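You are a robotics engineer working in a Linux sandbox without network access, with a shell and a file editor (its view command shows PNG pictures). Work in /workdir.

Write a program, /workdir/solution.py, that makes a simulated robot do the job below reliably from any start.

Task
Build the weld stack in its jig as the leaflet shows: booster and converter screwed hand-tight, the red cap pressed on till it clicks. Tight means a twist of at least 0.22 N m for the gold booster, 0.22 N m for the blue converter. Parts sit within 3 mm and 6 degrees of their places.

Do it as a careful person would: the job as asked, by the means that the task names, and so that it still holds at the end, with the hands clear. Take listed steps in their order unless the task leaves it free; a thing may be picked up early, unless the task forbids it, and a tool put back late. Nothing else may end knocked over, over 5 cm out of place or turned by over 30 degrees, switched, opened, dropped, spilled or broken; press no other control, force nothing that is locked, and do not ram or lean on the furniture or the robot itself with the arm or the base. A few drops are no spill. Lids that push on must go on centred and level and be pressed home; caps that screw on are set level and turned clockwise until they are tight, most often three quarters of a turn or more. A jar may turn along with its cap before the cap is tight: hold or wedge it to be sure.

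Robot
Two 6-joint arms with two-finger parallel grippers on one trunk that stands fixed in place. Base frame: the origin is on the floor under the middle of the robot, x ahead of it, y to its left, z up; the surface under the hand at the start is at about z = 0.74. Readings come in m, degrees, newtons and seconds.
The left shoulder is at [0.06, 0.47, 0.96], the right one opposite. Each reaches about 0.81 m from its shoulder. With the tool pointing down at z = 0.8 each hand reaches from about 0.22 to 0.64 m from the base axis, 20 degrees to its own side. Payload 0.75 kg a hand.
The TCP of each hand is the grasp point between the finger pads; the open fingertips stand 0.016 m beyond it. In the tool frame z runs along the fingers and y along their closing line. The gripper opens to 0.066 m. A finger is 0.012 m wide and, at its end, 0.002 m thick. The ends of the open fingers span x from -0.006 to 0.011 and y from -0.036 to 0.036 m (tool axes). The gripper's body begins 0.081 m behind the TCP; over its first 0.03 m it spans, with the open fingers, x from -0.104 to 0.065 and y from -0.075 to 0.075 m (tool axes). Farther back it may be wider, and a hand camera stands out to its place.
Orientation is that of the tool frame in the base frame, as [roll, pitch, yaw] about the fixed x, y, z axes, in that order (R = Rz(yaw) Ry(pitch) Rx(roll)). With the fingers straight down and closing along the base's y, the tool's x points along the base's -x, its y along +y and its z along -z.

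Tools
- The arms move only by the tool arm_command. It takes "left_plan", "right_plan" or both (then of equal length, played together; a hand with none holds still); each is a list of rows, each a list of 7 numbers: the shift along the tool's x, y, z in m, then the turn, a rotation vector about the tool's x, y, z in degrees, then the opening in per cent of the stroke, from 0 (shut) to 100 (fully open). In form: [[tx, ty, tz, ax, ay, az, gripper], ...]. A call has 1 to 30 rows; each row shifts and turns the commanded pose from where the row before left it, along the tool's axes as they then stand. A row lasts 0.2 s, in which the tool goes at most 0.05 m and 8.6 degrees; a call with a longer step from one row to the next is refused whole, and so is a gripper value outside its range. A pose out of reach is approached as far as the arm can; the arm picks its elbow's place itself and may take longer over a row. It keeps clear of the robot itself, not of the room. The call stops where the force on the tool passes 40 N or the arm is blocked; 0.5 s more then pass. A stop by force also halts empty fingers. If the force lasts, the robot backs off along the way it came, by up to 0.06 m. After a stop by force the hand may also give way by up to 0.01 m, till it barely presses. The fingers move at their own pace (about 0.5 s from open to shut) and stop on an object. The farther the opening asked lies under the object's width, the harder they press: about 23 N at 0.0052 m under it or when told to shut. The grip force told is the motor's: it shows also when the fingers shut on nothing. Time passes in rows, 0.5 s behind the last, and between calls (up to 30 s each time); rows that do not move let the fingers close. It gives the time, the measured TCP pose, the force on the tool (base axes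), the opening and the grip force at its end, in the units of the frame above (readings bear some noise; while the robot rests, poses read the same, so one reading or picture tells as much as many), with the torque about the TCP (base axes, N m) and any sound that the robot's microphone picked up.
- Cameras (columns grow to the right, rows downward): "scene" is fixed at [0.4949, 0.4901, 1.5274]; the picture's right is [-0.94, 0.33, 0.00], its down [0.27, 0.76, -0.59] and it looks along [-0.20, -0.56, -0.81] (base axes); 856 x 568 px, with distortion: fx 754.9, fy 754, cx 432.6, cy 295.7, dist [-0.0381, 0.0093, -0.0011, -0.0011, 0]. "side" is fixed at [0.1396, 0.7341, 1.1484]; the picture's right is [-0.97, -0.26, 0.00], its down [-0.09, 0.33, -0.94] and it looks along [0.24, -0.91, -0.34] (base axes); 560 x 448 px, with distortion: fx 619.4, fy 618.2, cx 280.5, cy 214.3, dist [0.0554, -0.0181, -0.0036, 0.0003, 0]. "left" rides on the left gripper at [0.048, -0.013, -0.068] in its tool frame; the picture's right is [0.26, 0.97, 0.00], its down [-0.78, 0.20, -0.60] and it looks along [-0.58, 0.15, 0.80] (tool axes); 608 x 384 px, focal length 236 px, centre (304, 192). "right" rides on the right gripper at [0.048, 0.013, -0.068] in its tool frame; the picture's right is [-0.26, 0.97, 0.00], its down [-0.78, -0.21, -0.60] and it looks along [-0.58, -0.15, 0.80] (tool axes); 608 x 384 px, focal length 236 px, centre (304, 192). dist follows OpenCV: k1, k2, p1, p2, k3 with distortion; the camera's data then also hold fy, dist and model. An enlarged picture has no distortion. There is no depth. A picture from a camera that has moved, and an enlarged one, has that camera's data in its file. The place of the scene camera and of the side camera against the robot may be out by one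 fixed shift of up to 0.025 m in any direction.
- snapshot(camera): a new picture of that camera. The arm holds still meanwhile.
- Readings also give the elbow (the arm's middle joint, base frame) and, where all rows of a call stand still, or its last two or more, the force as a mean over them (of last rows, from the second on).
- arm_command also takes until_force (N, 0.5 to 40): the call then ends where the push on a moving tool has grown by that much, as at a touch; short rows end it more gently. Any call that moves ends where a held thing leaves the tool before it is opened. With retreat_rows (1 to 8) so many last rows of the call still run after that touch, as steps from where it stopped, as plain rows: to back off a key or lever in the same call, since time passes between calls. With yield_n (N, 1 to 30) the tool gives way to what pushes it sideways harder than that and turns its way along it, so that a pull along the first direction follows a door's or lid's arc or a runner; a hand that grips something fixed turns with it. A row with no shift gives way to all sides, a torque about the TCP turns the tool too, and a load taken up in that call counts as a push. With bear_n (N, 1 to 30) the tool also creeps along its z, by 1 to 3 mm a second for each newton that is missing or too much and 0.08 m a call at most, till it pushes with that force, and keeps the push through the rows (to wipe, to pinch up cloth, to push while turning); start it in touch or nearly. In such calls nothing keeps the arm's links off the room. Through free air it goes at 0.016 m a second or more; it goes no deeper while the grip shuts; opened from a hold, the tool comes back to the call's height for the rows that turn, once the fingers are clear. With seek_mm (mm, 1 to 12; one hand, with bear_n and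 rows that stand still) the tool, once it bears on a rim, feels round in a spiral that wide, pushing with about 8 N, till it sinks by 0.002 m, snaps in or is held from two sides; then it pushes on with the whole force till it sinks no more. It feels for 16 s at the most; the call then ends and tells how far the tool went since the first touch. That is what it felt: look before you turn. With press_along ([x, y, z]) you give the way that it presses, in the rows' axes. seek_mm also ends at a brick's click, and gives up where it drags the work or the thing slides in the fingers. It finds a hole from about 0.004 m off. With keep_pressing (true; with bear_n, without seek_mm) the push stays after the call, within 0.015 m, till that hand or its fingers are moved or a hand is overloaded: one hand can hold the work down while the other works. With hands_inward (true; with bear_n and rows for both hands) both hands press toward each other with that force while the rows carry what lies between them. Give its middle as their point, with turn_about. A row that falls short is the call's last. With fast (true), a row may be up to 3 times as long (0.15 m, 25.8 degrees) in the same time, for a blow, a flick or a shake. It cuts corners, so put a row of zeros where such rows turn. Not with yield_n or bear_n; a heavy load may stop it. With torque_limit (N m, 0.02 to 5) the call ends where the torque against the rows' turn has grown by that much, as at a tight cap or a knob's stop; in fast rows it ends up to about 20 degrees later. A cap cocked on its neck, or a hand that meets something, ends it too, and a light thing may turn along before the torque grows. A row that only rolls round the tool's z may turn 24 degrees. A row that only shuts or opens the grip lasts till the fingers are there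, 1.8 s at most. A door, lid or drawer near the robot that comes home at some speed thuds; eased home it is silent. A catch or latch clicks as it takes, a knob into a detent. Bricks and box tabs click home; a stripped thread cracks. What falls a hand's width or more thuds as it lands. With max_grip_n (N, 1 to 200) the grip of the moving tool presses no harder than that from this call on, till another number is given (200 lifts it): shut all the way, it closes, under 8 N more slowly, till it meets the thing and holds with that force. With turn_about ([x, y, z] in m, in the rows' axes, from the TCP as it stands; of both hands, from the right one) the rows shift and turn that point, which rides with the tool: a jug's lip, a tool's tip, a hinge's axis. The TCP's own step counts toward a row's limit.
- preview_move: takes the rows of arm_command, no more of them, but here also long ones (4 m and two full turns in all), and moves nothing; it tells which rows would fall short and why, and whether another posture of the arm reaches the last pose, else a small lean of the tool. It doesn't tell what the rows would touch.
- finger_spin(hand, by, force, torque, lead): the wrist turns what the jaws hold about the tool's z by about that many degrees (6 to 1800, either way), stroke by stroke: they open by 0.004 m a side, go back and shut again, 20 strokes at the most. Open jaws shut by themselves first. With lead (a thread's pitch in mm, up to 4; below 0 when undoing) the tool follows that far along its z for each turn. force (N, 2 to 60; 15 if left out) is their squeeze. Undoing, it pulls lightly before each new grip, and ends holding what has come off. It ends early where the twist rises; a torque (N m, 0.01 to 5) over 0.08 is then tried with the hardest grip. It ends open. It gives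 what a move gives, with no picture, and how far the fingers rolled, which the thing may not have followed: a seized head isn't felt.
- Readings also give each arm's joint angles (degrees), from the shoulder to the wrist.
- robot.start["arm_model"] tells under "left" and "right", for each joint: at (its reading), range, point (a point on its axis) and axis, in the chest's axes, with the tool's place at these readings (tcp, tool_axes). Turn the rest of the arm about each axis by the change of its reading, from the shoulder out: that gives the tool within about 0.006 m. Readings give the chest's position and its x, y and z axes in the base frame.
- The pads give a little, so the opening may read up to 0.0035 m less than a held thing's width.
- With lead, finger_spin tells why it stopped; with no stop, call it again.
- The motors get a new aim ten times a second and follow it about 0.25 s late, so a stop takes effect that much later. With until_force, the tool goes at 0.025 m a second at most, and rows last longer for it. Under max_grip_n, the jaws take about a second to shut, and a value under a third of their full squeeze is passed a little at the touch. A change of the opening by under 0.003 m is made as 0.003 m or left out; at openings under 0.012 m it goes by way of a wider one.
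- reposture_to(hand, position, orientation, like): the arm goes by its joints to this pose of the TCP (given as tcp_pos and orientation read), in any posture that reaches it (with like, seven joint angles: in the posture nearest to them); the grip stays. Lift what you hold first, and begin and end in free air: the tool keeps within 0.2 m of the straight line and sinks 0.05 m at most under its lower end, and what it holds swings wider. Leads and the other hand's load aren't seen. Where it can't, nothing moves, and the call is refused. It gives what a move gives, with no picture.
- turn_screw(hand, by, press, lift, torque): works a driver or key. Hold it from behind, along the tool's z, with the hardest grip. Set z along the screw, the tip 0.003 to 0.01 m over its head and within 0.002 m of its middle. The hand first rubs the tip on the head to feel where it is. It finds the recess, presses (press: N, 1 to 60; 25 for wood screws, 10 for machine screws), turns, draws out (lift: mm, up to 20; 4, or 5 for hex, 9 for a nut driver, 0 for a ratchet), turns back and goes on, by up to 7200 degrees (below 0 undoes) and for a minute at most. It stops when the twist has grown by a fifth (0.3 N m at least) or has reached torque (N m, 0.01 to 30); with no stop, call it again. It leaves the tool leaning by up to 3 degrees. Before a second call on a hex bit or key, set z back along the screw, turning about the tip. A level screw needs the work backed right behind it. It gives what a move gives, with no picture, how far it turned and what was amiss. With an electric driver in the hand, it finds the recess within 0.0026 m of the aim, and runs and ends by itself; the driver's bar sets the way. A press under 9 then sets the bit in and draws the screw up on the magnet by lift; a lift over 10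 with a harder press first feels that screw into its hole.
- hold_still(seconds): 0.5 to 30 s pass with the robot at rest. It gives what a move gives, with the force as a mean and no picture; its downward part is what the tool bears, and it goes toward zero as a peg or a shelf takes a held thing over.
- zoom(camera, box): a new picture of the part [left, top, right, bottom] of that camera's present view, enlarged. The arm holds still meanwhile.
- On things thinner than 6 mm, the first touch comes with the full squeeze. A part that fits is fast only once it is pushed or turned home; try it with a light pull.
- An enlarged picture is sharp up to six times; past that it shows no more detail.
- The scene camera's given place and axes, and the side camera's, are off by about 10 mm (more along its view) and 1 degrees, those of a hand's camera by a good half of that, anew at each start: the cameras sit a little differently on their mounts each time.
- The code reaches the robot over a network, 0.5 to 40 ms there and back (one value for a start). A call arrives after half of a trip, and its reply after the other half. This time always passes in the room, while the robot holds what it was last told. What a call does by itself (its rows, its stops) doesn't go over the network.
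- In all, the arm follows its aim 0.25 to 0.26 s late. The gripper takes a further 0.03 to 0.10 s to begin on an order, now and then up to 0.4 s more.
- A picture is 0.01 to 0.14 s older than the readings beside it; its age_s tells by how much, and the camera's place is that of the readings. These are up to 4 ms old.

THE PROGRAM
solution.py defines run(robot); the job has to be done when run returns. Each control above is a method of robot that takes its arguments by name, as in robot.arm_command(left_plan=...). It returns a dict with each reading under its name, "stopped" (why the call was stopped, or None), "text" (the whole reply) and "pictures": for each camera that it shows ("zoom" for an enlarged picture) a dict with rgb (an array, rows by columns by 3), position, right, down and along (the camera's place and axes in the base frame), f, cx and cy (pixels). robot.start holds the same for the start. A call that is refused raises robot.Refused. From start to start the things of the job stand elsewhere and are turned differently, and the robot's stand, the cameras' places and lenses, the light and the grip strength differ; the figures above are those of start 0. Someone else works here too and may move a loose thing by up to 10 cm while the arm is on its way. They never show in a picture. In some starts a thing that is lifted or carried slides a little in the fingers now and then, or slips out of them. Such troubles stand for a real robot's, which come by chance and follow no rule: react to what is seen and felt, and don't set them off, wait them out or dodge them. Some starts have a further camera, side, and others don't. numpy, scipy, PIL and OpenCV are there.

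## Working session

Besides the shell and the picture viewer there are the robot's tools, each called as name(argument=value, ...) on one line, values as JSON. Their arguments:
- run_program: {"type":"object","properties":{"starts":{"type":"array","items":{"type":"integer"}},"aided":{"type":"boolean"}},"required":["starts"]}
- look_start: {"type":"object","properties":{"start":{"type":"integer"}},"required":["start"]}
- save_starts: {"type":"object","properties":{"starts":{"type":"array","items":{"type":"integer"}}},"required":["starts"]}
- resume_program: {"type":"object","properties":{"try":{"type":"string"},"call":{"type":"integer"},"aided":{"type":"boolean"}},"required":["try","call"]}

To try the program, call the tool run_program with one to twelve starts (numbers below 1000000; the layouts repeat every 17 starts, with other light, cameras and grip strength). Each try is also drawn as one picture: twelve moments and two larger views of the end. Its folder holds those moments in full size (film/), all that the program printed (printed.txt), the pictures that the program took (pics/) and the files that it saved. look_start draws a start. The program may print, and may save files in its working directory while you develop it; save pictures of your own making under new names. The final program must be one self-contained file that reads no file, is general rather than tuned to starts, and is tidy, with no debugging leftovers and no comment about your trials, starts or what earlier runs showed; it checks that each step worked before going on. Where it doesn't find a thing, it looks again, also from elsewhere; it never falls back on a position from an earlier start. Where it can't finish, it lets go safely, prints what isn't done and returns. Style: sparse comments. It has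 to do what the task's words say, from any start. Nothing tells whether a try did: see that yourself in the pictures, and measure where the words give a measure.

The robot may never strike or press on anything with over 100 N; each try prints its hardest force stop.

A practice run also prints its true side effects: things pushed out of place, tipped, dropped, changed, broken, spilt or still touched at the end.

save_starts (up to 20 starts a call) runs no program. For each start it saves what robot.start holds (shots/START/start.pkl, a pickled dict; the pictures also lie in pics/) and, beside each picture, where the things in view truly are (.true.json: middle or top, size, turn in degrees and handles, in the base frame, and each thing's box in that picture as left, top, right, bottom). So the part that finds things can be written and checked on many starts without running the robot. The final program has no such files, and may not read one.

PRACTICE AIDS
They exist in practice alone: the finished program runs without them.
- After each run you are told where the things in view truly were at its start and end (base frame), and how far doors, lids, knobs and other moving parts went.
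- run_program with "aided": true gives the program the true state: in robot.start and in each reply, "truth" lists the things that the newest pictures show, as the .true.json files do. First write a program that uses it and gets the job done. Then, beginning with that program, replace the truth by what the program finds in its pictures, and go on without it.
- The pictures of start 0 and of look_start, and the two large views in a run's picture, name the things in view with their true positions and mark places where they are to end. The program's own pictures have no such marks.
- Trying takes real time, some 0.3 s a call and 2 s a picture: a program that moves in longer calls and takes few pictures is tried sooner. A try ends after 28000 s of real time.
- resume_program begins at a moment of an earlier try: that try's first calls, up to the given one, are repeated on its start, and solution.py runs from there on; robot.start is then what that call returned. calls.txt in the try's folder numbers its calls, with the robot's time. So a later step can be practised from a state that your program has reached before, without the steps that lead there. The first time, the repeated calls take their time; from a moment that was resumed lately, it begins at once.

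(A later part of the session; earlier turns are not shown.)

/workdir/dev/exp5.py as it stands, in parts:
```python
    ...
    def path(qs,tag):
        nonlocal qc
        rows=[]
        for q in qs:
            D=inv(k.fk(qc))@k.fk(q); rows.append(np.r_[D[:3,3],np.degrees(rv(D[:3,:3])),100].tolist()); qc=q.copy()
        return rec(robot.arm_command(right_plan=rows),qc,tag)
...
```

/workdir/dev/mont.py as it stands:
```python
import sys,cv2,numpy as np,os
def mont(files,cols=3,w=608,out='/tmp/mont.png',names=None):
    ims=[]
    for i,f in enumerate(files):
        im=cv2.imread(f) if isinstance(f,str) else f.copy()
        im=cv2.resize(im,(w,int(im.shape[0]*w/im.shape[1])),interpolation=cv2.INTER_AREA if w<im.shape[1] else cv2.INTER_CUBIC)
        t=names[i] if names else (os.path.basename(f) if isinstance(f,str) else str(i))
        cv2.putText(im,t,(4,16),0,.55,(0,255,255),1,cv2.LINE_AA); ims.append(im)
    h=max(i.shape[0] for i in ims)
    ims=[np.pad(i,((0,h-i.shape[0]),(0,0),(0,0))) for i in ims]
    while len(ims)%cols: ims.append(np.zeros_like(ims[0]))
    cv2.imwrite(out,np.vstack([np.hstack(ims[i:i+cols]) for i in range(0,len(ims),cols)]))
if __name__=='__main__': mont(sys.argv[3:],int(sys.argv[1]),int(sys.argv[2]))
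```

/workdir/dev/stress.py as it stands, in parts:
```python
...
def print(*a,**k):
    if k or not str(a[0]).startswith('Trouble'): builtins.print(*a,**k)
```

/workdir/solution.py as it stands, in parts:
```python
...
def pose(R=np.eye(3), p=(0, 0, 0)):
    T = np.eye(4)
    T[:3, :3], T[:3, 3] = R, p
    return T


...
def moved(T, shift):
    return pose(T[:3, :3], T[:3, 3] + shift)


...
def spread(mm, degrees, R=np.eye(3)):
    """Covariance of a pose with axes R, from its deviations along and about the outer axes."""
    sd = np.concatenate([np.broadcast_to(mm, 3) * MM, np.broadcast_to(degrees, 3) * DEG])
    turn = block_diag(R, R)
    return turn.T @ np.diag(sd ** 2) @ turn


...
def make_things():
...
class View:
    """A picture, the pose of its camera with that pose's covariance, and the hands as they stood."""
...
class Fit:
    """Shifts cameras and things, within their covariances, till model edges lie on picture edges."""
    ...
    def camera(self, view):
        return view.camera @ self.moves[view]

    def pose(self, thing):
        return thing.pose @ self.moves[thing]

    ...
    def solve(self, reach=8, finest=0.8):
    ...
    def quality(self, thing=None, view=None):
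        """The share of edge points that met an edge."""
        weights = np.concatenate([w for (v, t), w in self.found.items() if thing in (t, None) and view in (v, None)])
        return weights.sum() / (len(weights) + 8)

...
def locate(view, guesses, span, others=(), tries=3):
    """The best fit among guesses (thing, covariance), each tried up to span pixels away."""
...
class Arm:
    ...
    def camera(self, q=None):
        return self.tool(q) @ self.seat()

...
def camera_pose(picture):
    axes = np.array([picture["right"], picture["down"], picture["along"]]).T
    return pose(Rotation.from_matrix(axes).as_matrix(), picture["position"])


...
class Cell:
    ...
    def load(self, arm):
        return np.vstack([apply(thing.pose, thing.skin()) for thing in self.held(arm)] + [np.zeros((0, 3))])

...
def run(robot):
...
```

run_program(starts=[114,115,116,117,118,1131,2149,3167,4185,5203,6221,7239])

```text
start 114: the program ran to its end; ended at 1978 s after 1684 calls; force stops 0; side effects: none; picture: runs/059_start114/film.png
truly, at the start (base frame, m): silver horn middle [0.433, 0.172, 0.778], turned -100.0 degrees; copper washer middle [0.548, 0.133, 0.756], turned -87.0 degrees; black mounting ring middle [0.312, 0.062, 0.747], turned -103.0 degrees; copper washer middle [0.552, 0.075, 0.756], turned -87.0 degrees; gold booster middle [0.55, -0.057, 0.761], turned -38.0 degrees; blue converter middle [0.521, -0.208, 0.761], turned -55.0 degrees; red dust cap middle [0.467, -0.288, 0.748], turned 125.0 degrees; washer holder middle [0.55, 0.104, 0.749], turned -87.0 degrees
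truly, at the end (base frame, m): silver horn middle [0.465, -0.009, 0.789], turned -90.0 degrees; copper washer middle [0.465, -0.009, 0.815], turned -101.0 degrees; black mounting ring middle [0.466, -0.01, 0.856], turned -50.0 degrees; copper washer middle [0.465, -0.009, 0.88], turned -108.0 degrees; gold booster middle [0.465, -0.009, 0.854], turned -176.0 degrees; blue converter middle [0.465, -0.009, 0.918], turned -106.0 degrees; red dust cap middle [0.465, -0.009, 0.954], turned 68.0 degrees
The stack is built.

start 115: the program ran to its end; ended at 1920 s after 1634 calls; force stops 0; side effects: none; picture: runs/059_start115/film.png
truly, at the start (base frame, m): silver horn middle [0.348, 0.033, 0.778], turned 169.0 degrees; copper washer middle [0.441, 0.171, 0.756], turned -90.0 degrees; black mounting ring middle [0.574, -0.037, 0.747], turned -54.0 degrees; copper washer middle [0.441, 0.113, 0.756], turned -90.0 degrees; gold booster middle [0.307, -0.188, 0.761], turned 88.0 degrees; blue converter middle [0.393, -0.161, 0.761], turned 162.0 degrees; red dust cap middle [0.556, -0.126, 0.748], turned 26.0 degrees; washer holder middle [0.441, 0.142, 0.749], turned -90.0 degrees
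truly, at the end (base frame, m): silver horn middle [0.465, -0.109, 0.788], turned 90.0 degrees; copper washer middle [0.465, -0.109, 0.815], turned -39.0 degrees; black mounting ring middle [0.466, -0.109, 0.856], turned -65.0 degrees; copper washer middle [0.466, -0.109, 0.88], turned -164.0 degrees; gold booster middle [0.465, -0.109, 0.854], turned 176.0 degrees; blue converter middle [0.465, -0.109, 0.918], turned -88.0 degrees; red dust cap middle [0.465, -0.109, 0.953], turned 35.0 degrees
Trouble: the cap isn't where it was
The stack is built.

start 116: the program ran to its end; ended at 1907 s after 1601 calls; force stops 0; side effects: none; picture: runs/059_start116/film.png
truly, at the start (base frame, m): silver horn middle [0.33, -0.057, 0.778], turned 50.0 degrees; copper washer middle [0.465, 0.253, 0.756], turned -126.0 degrees; black mounting ring middle [0.335, 0.049, 0.747], turned 98.0 degrees; copper washer middle [0.431, 0.207, 0.756], turned -126.0 degrees; gold booster middle [0.289, -0.282, 0.761], turned -139.0 degrees; blue converter middle [0.575, -0.101, 0.761], turned -95.0 degrees; red dust cap middle [0.557, 0.096, 0.748], turned -77.0 degrees; washer holder middle [0.448, 0.23, 0.749], turned -126.0 degrees; leaflet middle [0.734, -0.01, 0.873], turned -90.0 degrees
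truly, at the end (base frame, m): silver horn middle [0.465, -0.009, 0.788], turned 89.0 degrees; copper washer middle [0.466, -0.01, 0.815], turned 146.0 degrees; black mounting ring middle [0.465, -0.009, 0.856], turned 46.0 degrees; copper washer middle [0.465, -0.01, 0.88], turned 148.0 degrees; gold booster middle [0.465, -0.009, 0.854], turned -88.0 degrees; blue converter middle [0.465, -0.009, 0.918], turned -163.0 degrees; red dust cap middle [0.465, -0.009, 0.953], turned -95.0 degrees
The stack is built.

start 117: the program ran to its end; ended at 1859 s after 1602 calls; force stops 0; side effects: none; picture: runs/059_start117/film.png
truly, at the start (base frame, m): silver horn middle [0.36, 0.105, 0.778], turned 164.0 degrees; copper washer middle [0.56, 0.158, 0.756], turned -97.0 degrees; black mounting ring middle [0.387, 0.221, 0.747], turned 178.0 degrees; copper washer middle [0.553, 0.101, 0.756], turned -97.0 degrees; gold booster middle [0.385, -0.384, 0.761], turned -118.0 degrees; blue converter middle [0.608, -0.14, 0.761], turned 36.0 degrees; red dust cap middle [0.484, -0.353, 0.748], turned 85.0 degrees; washer holder middle [0.557, 0.129, 0.749], turned -97.0 degrees
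truly, at the end (base frame, m): silver horn middle [0.515, -0.06, 0.788], turned 89.0 degrees; copper washer middle [0.515, -0.059, 0.815], turned -154.0 degrees; black mounting ring middle [0.515, -0.06, 0.856], turned 178.0 degrees; copper washer middle [0.515, -0.06, 0.88], turned -155.0 degrees; gold booster middle [0.515, -0.06, 0.854], turned -124.0 degrees; blue converter middle [0.515, -0.06, 0.918], turned -173.0 degrees; red dust cap middle [0.515, -0.06, 0.953], turned -172.0 degrees
The stack is built.

start 118: the program ran to its end; ended at 1936 s after 1593 calls; force stops 0; side effects: none; picture: runs/059_start118/film.png
truly, at the start (base frame, m): silver horn middle [0.496, 0.246, 0.778], turned -123.0 degrees; copper washer middle [0.498, 0.125, 0.756], turned -79.0 degrees; black mounting ring middle [0.262, 0.202, 0.747], turned 10.0 degrees; copper washer middle [0.508, 0.068, 0.756], turned -79.0 degrees; gold booster middle [0.288, -0.086, 0.761], turned -125.0 degrees; blue converter middle [0.518, -0.161, 0.761], turned 146.0 degrees; red dust cap middle [0.405, -0.215, 0.748], turned -134.0 degrees; washer holder middle [0.503, 0.096, 0.749], turned -79.0 degrees; leaflet middle [0.676, -0.116, 0.873], turned -90.0 degrees
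truly, at the end (base frame, m): silver horn middle [0.415, -0.059, 0.788], turned 90.0 degrees; copper washer middle [0.416, -0.06, 0.815], turned -128.0 degrees; black mounting ring middle [0.416, -0.06, 0.856], turned 81.0 degrees; copper washer middle [0.416, -0.06, 0.88], turned -133.0 degrees; gold booster middle [0.415, -0.059, 0.854], turned 179.0 degrees; blue converter middle [0.415, -0.059, 0.918], turned -90.0 degrees; red dust cap middle [0.415, -0.059, 0.953], turned 174.0 degrees
The stack is built.

start 1131: the program ran to its end; ended at 1965 s after 1640 calls; force stops 0; side effects: none; picture: runs/059_start1131/film.png
truly, at the start (base frame, m): silver horn middle [0.343, -0.035, 0.778], turned -10.0 degrees; copper washer middle [0.436, 0.059, 0.756], turned -64.0 degrees; black mounting ring middle [0.313, 0.105, 0.747], turned 68.0 degrees; copper washer middle [0.462, 0.006, 0.756], turned -64.0 degrees; gold booster middle [0.597, -0.435, 0.761], turned 138.0 degrees; blue converter middle [0.575, -0.156, 0.761], turned 48.0 degrees; red dust cap middle [0.393, -0.448, 0.748], turned -61.0 degrees; washer holder middle [0.449, 0.032, 0.749], turned -64.0 degrees
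truly, at the end (base frame, m): silver horn middle [0.465, -0.16, 0.788], turned 89.0 degrees; copper washer middle [0.466, -0.159, 0.815], turned -121.0 degrees; black mounting ring middle [0.465, -0.159, 0.856], turned -15.0 degrees; copper washer middle [0.465, -0.16, 0.88], turned -102.0 degrees; gold booster middle [0.465, -0.16, 0.854], turned -155.0 degrees; blue converter middle [0.465, -0.16, 0.918], turned -122.0 degrees; red dust cap middle [0.465, -0.16, 0.953], turned 53.0 degrees
The stack is built.

start 2149: the program ran to its end; ended at 1811 s after 1484 calls; force stops 0; side effects: none; picture: runs/059_start2149/film.png
truly, at the start (base frame, m): silver horn middle [0.497, -0.033, 0.778], turned -61.0 degrees; copper washer middle [0.391, 0.185, 0.756], turned -74.0 degrees; black mounting ring middle [0.289, 0.161, 0.747], turned 25.0 degrees; copper washer middle [0.406, 0.129, 0.756], turned -74.0 degrees; gold booster middle [0.431, -0.257, 0.761], turned 25.0 degrees; blue converter middle [0.474, -0.139, 0.761], turned 33.0 degrees; red dust cap middle [0.257, -0.338, 0.748], turned 32.0 degrees; washer holder middle [0.399, 0.157, 0.749], turned -74.0 degrees; leaflet middle [0.654, 0.084, 0.873], turned -91.0 degrees
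truly, at the end (base frame, m): silver horn middle [0.416, -0.009, 0.788], turned -90.0 degrees; copper washer middle [0.416, -0.009, 0.815], turned -22.0 degrees; black mounting ring middle [0.416, -0.009, 0.856], turned 88.0 degrees; copper washer middle [0.416, -0.009, 0.88], turned -49.0 degrees; gold booster middle [0.416, -0.009, 0.854], turned -130.0 degrees; blue converter middle [0.416, -0.009, 0.918], turned 160.0 degrees; red dust cap middle [0.416, -0.009, 0.953], turned -70.0 degrees
The stack is built.

start 3167: the program ran to its end; ended at 1786 s after 1439 calls; force stops 0; side effects: none; picture: runs/059_start3167/film.png
truly, at the start (base frame, m): silver horn middle [0.295, -0.012, 0.778], turned -139.0 degrees; copper washer middle [0.496, 0.23, 0.756], turned -121.0 degrees; black mounting ring middle [0.375, 0.271, 0.747], turned 139.0 degrees; copper washer middle [0.466, 0.18, 0.756], turned -121.0 degrees; gold booster middle [0.36, -0.202, 0.761], turned 35.0 degrees; blue converter middle [0.295, -0.139, 0.761], turned -174.0 degrees; red dust cap middle [0.513, -0.11, 0.748], turned 55.0 degrees; washer holder middle [0.481, 0.205, 0.749], turned -121.0 degrees; leaflet middle [0.669, -0.029, 0.873], turned -89.0 degrees
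truly, at the end (base frame, m): silver horn middle [0.415, -0.01, 0.788], turned -91.0 degrees; copper washer middle [0.415, -0.01, 0.815], turned -110.0 degrees; black mounting ring middle [0.415, -0.009, 0.856], turned -170.0 degrees; copper washer middle [0.415, -0.01, 0.88], turned -107.0 degrees; gold booster middle [0.415, -0.01, 0.854], turned -105.0 degrees; blue converter middle [0.415, -0.01, 0.918], turned -173.0 degrees; red dust cap middle [0.415, -0.01, 0.953], turned 76.0 degrees
The stack is built.

start 4185: the program ran to its end; ended at 1883 s after 1558 calls; force stops 0; side effects: none; picture: runs/059_start4185/film.png
truly, at the start (base frame, m): silver horn middle [0.584, -0.058, 0.778], turned -91.0 degrees; copper washer middle [0.477, 0.273, 0.756], turned -110.0 degrees; black mounting ring middle [0.338, 0.213, 0.747], turned 124.0 degrees; copper washer middle [0.456, 0.219, 0.756], turned -110.0 degrees; gold booster middle [0.352, -0.142, 0.761], turned -53.0 degrees; blue converter middle [0.499, -0.2, 0.761], turned 19.0 degrees; red dust cap middle [0.302, -0.235, 0.748], turned -47.0 degrees; washer holder middle [0.467, 0.246, 0.749], turned -110.0 degrees; leaflet middle [0.726, -0.034, 0.873], turned -92.0 degrees
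truly, at the end (base frame, m): silver horn middle [0.465, -0.01, 0.788], turned -90.0 degrees; copper washer middle [0.465, -0.009, 0.815], turned -80.0 degrees; black mounting ring middle [0.466, -0.01, 0.856], turned -155.0 degrees; copper washer middle [0.465, -0.009, 0.88], turned -79.0 degrees; gold booster middle [0.465, -0.009, 0.854], turned 178.0 degrees; blue converter middle [0.466, -0.009, 0.918], turned 174.0 degrees; red dust cap middle [0.466, -0.009, 0.953], turned -146.0 degrees
Trouble: the horn isn't where it was
The stack is built.

start 5203: the program ran to its end; ended at 2063 s after 1772 calls; force stops 0; side effects: none; picture: runs/059_start5203/film.png
truly, at the start (base frame, m): silver horn middle [0.443, 0.291, 0.778], turned 54.0 degrees; copper washer middle [0.536, 0.268, 0.756], turned -88.0 degrees; black mounting ring middle [0.406, -0.009, 0.747], turned -139.0 degrees; copper washer middle [0.538, 0.21, 0.756], turned -88.0 degrees; gold booster middle [0.503, -0.21, 0.761], turned -4.0 degrees; blue converter middle [0.575, 0.137, 0.761], turned 62.0 degrees; red dust cap middle [0.455, -0.106, 0.748], turned -8.0 degrees; washer holder middle [0.537, 0.239, 0.749], turned -88.0 degrees
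truly, at the end (base frame, m): silver horn middle [0.515, -0.01, 0.788], turned 90.0 degrees; copper washer middle [0.516, -0.01, 0.815], turned -68.0 degrees; black mounting ring middle [0.515, -0.009, 0.856], turned 172.0 degrees; copper washer middle [0.516, -0.01, 0.88], turned -81.0 degrees; gold booster middle [0.515, -0.01, 0.854], turned 148.0 degrees; blue converter middle [0.515, -0.01, 0.918], turned -37.0 degrees; red dust cap middle [0.515, -0.01, 0.953], turned -40.0 degrees
Trouble: the cap isn't where it was
The stack is built.

start 6221: the program ran to its end; ended at 1949 s after 1643 calls; force stops 0; side effects: none; picture: runs/059_start6221/film.png
truly, at the start (base frame, m): silver horn middle [0.496, 0.246, 0.778], turned -123.0 degrees; copper washer middle [0.498, 0.125, 0.756], turned -79.0 degrees; black mounting ring middle [0.262, 0.202, 0.747], turned 10.0 degrees; copper washer middle [0.508, 0.068, 0.756], turned -79.0 degrees; gold booster middle [0.288, -0.086, 0.761], turned -125.0 degrees; blue converter middle [0.518, -0.161, 0.761], turned 146.0 degrees; red dust cap middle [0.405, -0.215, 0.748], turned -134.0 degrees; washer holder middle [0.503, 0.096, 0.749], turned -79.0 degrees; leaflet middle [0.676, -0.116, 0.873], turned -90.0 degrees
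truly, at the end (base frame, m): silver horn middle [0.415, -0.06, 0.788], turned 89.0 degrees; copper washer middle [0.415, -0.06, 0.815], turned -140.0 degrees; black mounting ring middle [0.415, -0.06, 0.856], turned 84.0 degrees; copper washer middle [0.414, -0.06, 0.88], turned -134.0 degrees; gold booster middle [0.415, -0.06, 0.854], turned 179.0 degrees; blue converter middle [0.415, -0.06, 0.918], turned -85.0 degrees; red dust cap middle [0.415, -0.06, 0.953], turned -164.0 degrees
Trouble: the cap isn't between the fingers
The stack is built.

start 7239: the program ran to its end; ended at 1900 s after 1583 calls; force stops 0; side effects: none; picture: runs/059_start7239/film.png
truly, at the start (base frame, m): silver horn middle [0.33, -0.057, 0.778], turned 50.0 degrees; copper washer middle [0.465, 0.253, 0.756], turned -126.0 degrees; black mounting ring middle [0.335, 0.049, 0.747], turned 98.0 degrees; copper washer middle [0.431, 0.206, 0.756], turned -126.0 degrees; gold booster middle [0.289, -0.282, 0.761], turned -139.0 degrees; blue converter middle [0.575, -0.101, 0.761], turned -95.0 degrees; red dust cap middle [0.557, 0.096, 0.748], turned -77.0 degrees; washer holder middle [0.448, 0.23, 0.749], turned -126.0 degrees
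truly, at the end (base frame, m): silver horn middle [0.465, -0.01, 0.788], turned -91.0 degrees; copper washer middle [0.465, -0.01, 0.815], turned 147.0 degrees; black mounting ring middle [0.465, -0.01, 0.856], turned 87.0 degrees; copper washer middle [0.466, -0.009, 0.88], turned 139.0 degrees; gold booster middle [0.465, -0.01, 0.854], turned -89.0 degrees; blue converter middle [0.465, -0.01, 0.918], turned -179.0 degrees; red dust cap middle [0.465, -0.01, 0.953], turned -88.0 degrees
Trouble: the horn isn't where it was
The stack is built.
```

```bash
cd /workdir; cmp solution.py runs/059_start114/solution.py && cmp solution.py runs/058_start102/solution.py && echo same; python3 - <<'E'
import glob,os,subprocess
def pics(s):
    L=[l.split() for l in open(f'runs/059_start{s}/calls.txt')]
    shots=[int(l[0]) for l in L if l[3] in('zoom','snapshot')]
    P=[p for p in glob.glob(f'runs/059_start{s}/pics/*.png') if not os.path.basename(p).startswith('000')]
    P.sort(key=lambda p:int(os.path.basename(p).split('_')[0]))
    return L,shots,P
files=[]
for s in (114,116):
    L,shots,P=pics(s)
    files+=P[-4:]
L,shots,P=pics(6221)
ev=[int(b[0]) for a,b in zip(L,L[1:]) if b[3]=='hold_still' and float(b[1])-float(a[1])>2.3 and a[3]!='hold_still']
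print(ev)
k=max(i for i,n in enumerate(shots) if n<ev[0])
files+=[P[k-1],P[k]]+[p for p in P[k+1:k+5] if 'scene' in p][:1]+[p for p in P[k+1:k+9] if 'zoom' in p][:1]
print([os.path.basename(f) for f in files])
subprocess.run(['python3','dev/mont.py','4','400',*files])
E
ls -t runs/058_start110/film | head -1; python3 - <<'E'
from PIL import Image
import glob
fs=[sorted(glob.glob(d+'/film/*.png'))[-1] for d in sorted(glob.glob('/workdir/runs/059_start*'))]
ims=[Image.open(f).convert('RGB').resize((400,266)) for f in fs]
M=Image.new('RGB',(1600,266*3))
for i,im in enumerate(ims): M.paste(im,(400*(i%4),266*(i//4)))
M.save('/tmp/ends.png'); print([f.split('/')[3] for f in fs])
E
```

```text
same
[1482, 1487, 1639, 1641]
['1696_zoom.png', '1699_zoom.png', '1742_zoom.png', '1745_zoom.png', '1605_zoom.png', '1608_zoom.png', '1656_zoom.png', '1659_zoom.png', '1519_scene.png', '1523_zoom.png', '1557_scene.png', '1560_zoom.png']
00_0s.png
['059_start1131', '059_start114', '059_start115', '059_start116', '059_start117', '059_start118', '059_start2149', '059_start3167', '059_start4185', '059_start5203', '059_start6221', '059_start7239']
```

View /tmp/mont.png

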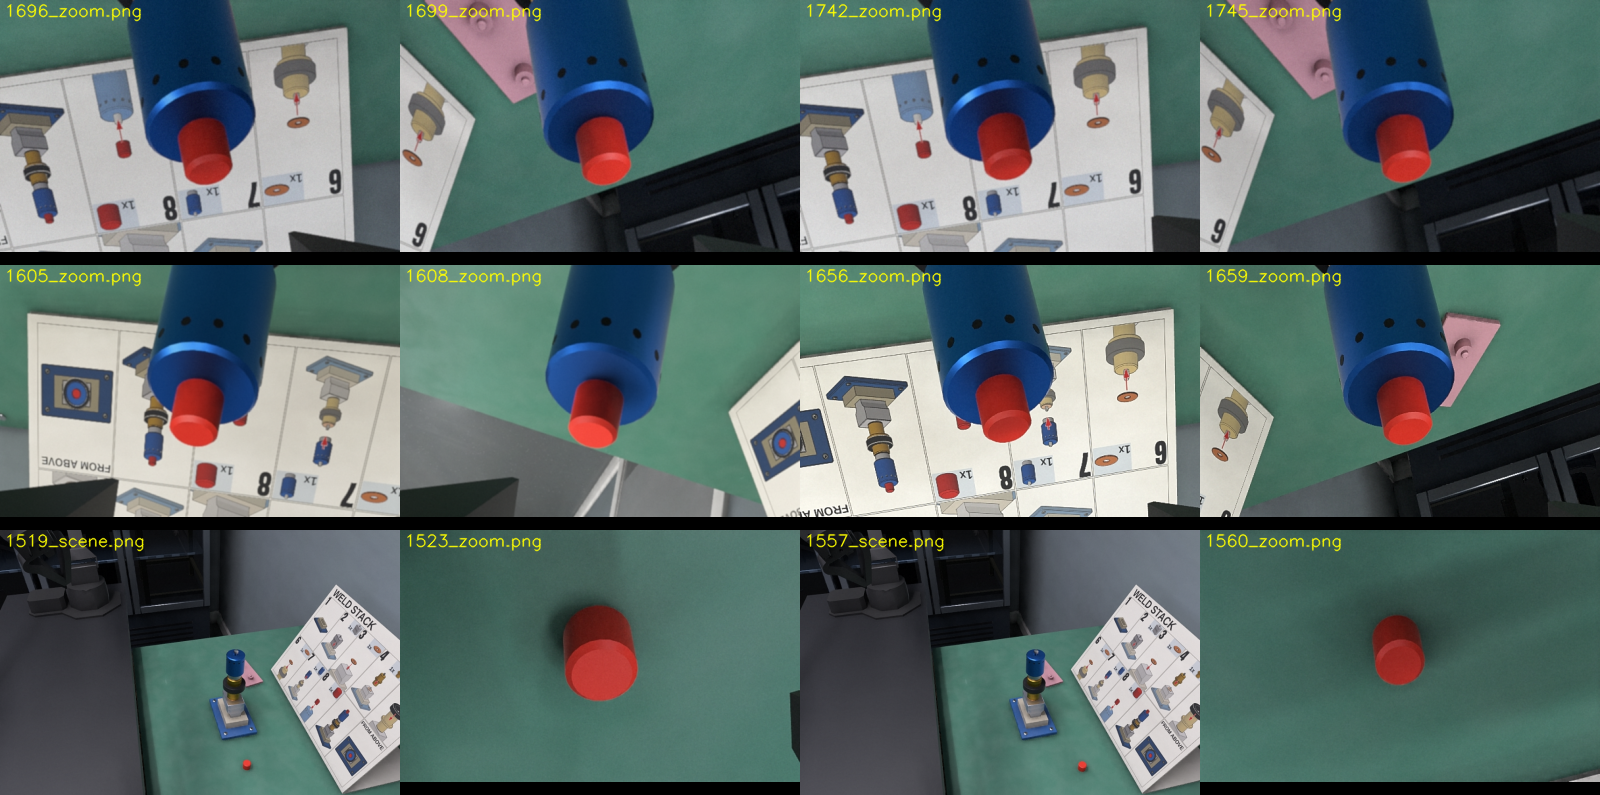

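View /tmp/ends.png

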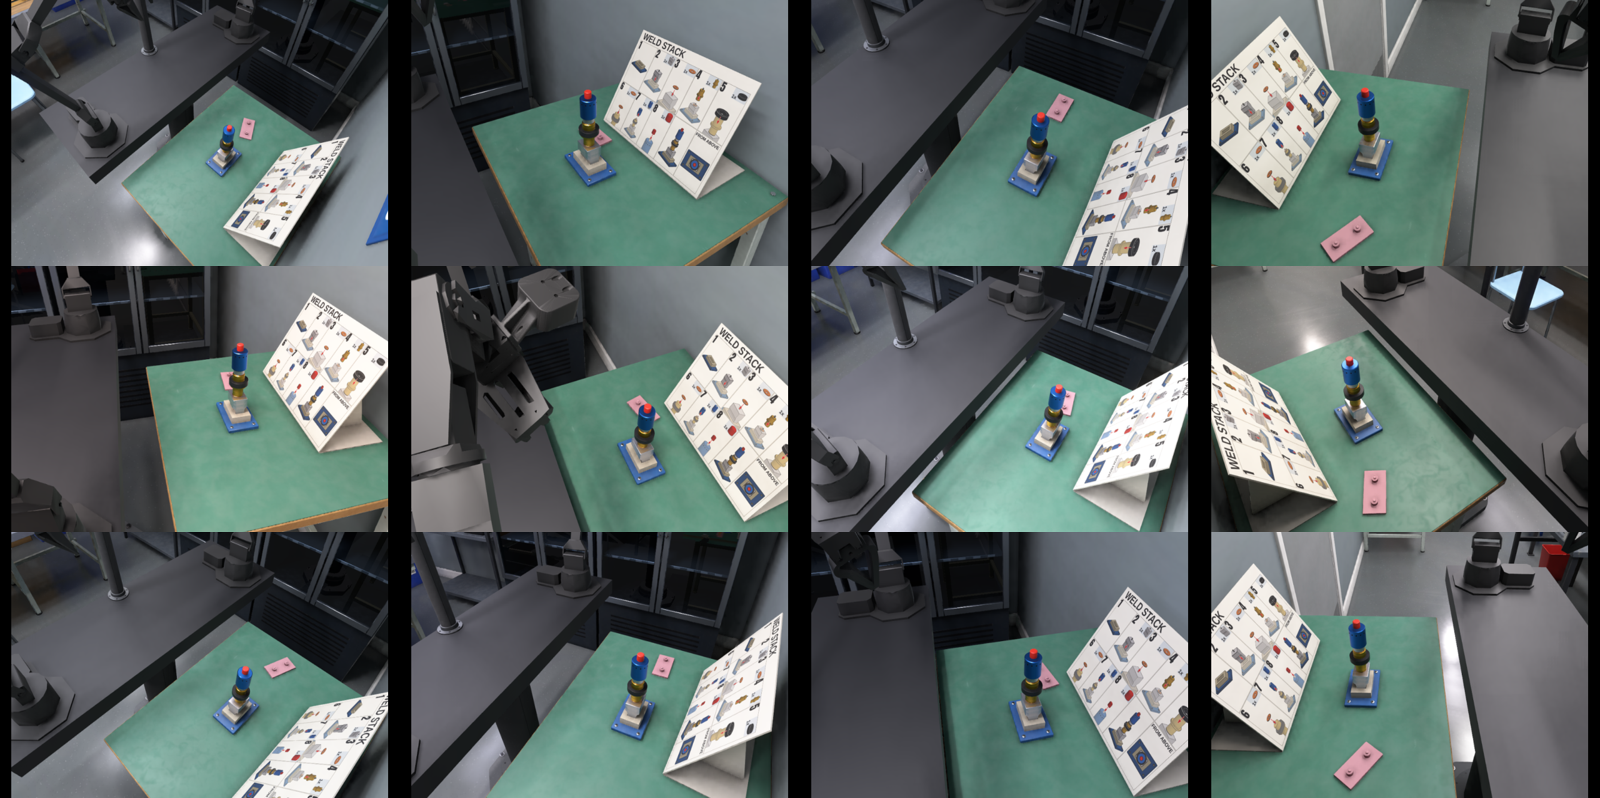

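```bash
cd /workdir && cat > /tmp/capcheck.py <<'E'
import sys,glob,os,json,importlib.util,numpy as np
from PIL import Image
spec=importlib.util.spec_from_file_location('s','/workdir/solution.py'); S=importlib.util.module_from_spec(spec); spec.loader.exec_module(S)
def view(p):
    d=json.load(open(p[:-4]+'.json')); d['rgb']=np.array(Image.open(p).convert('RGB'))
    return d
def rise(files,xy):
    jig,horn,booster,conv,ring,cap,*_=S.make_things()
    conv.pose=S.pose(p=(*xy,0.74+(9.7+65.9+65.2)*1e-3)); out=[]
    vs=[]
    for f in files:
        d=view(f); v=S.View(d,S.camera_pose(d),S.spread(15,4),[])
        fit=S.locate(v,[(conv,S.FIXED)],260,tries=6); v.camera=fit.camera(v); v.doubt=S.spread(2,0.5); vs.append(v)
    cap.pose=S.moved(conv.pose,S.UP*0.0655)
    fit=S.Fit(vs,{conv:S.FIXED,cap:S.spread((.5,.5,2),1)}).solve(14)
    return round((fit.pose(cap)-conv.pose)[2,3]*1e3-64.6,2), round(fit.quality(cap),2), round(fit.quality(conv),2)
for s,xy in ((114,(.465,-.009)),(116,(.465,-.009)),(115,(.465,-.109))):
    P=[p for p in glob.glob(f'/workdir/runs/059_start{s}/pics/*.png') if not os.path.basename(p).startswith('000')]
    P.sort(key=lambda p:int(os.path.basename(p).split('_')[0]))
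    print(s,'before',rise(P[-4:-2],xy),'after',rise(P[-2:],xy))
E
python3 /tmp/capcheck.py; rm -rf __pycache__; cmp solution.py solution_058.py && echo "solution.py is the tested build"; grep -c "open(" solution.py; awk 'length>120' solution.py | wc -l
```

```text
114 before (np.float64(1.02), np.float64(0.65), np.float64(0.76)) after (np.float64(-0.17), np.float64(0.66), np.float64(0.75))
116 before (np.float64(1.0), np.float64(0.65), np.float64(0.74)) after (np.float64(-0.26), np.float64(0.65), np.float64(0.71))
115 before (np.float64(0.96), np.float64(0.66), np.float64(0.78)) after (np.float64(-0.22), np.float64(0.66), np.float64(0.77))
solution.py is the tested build
0
0
```

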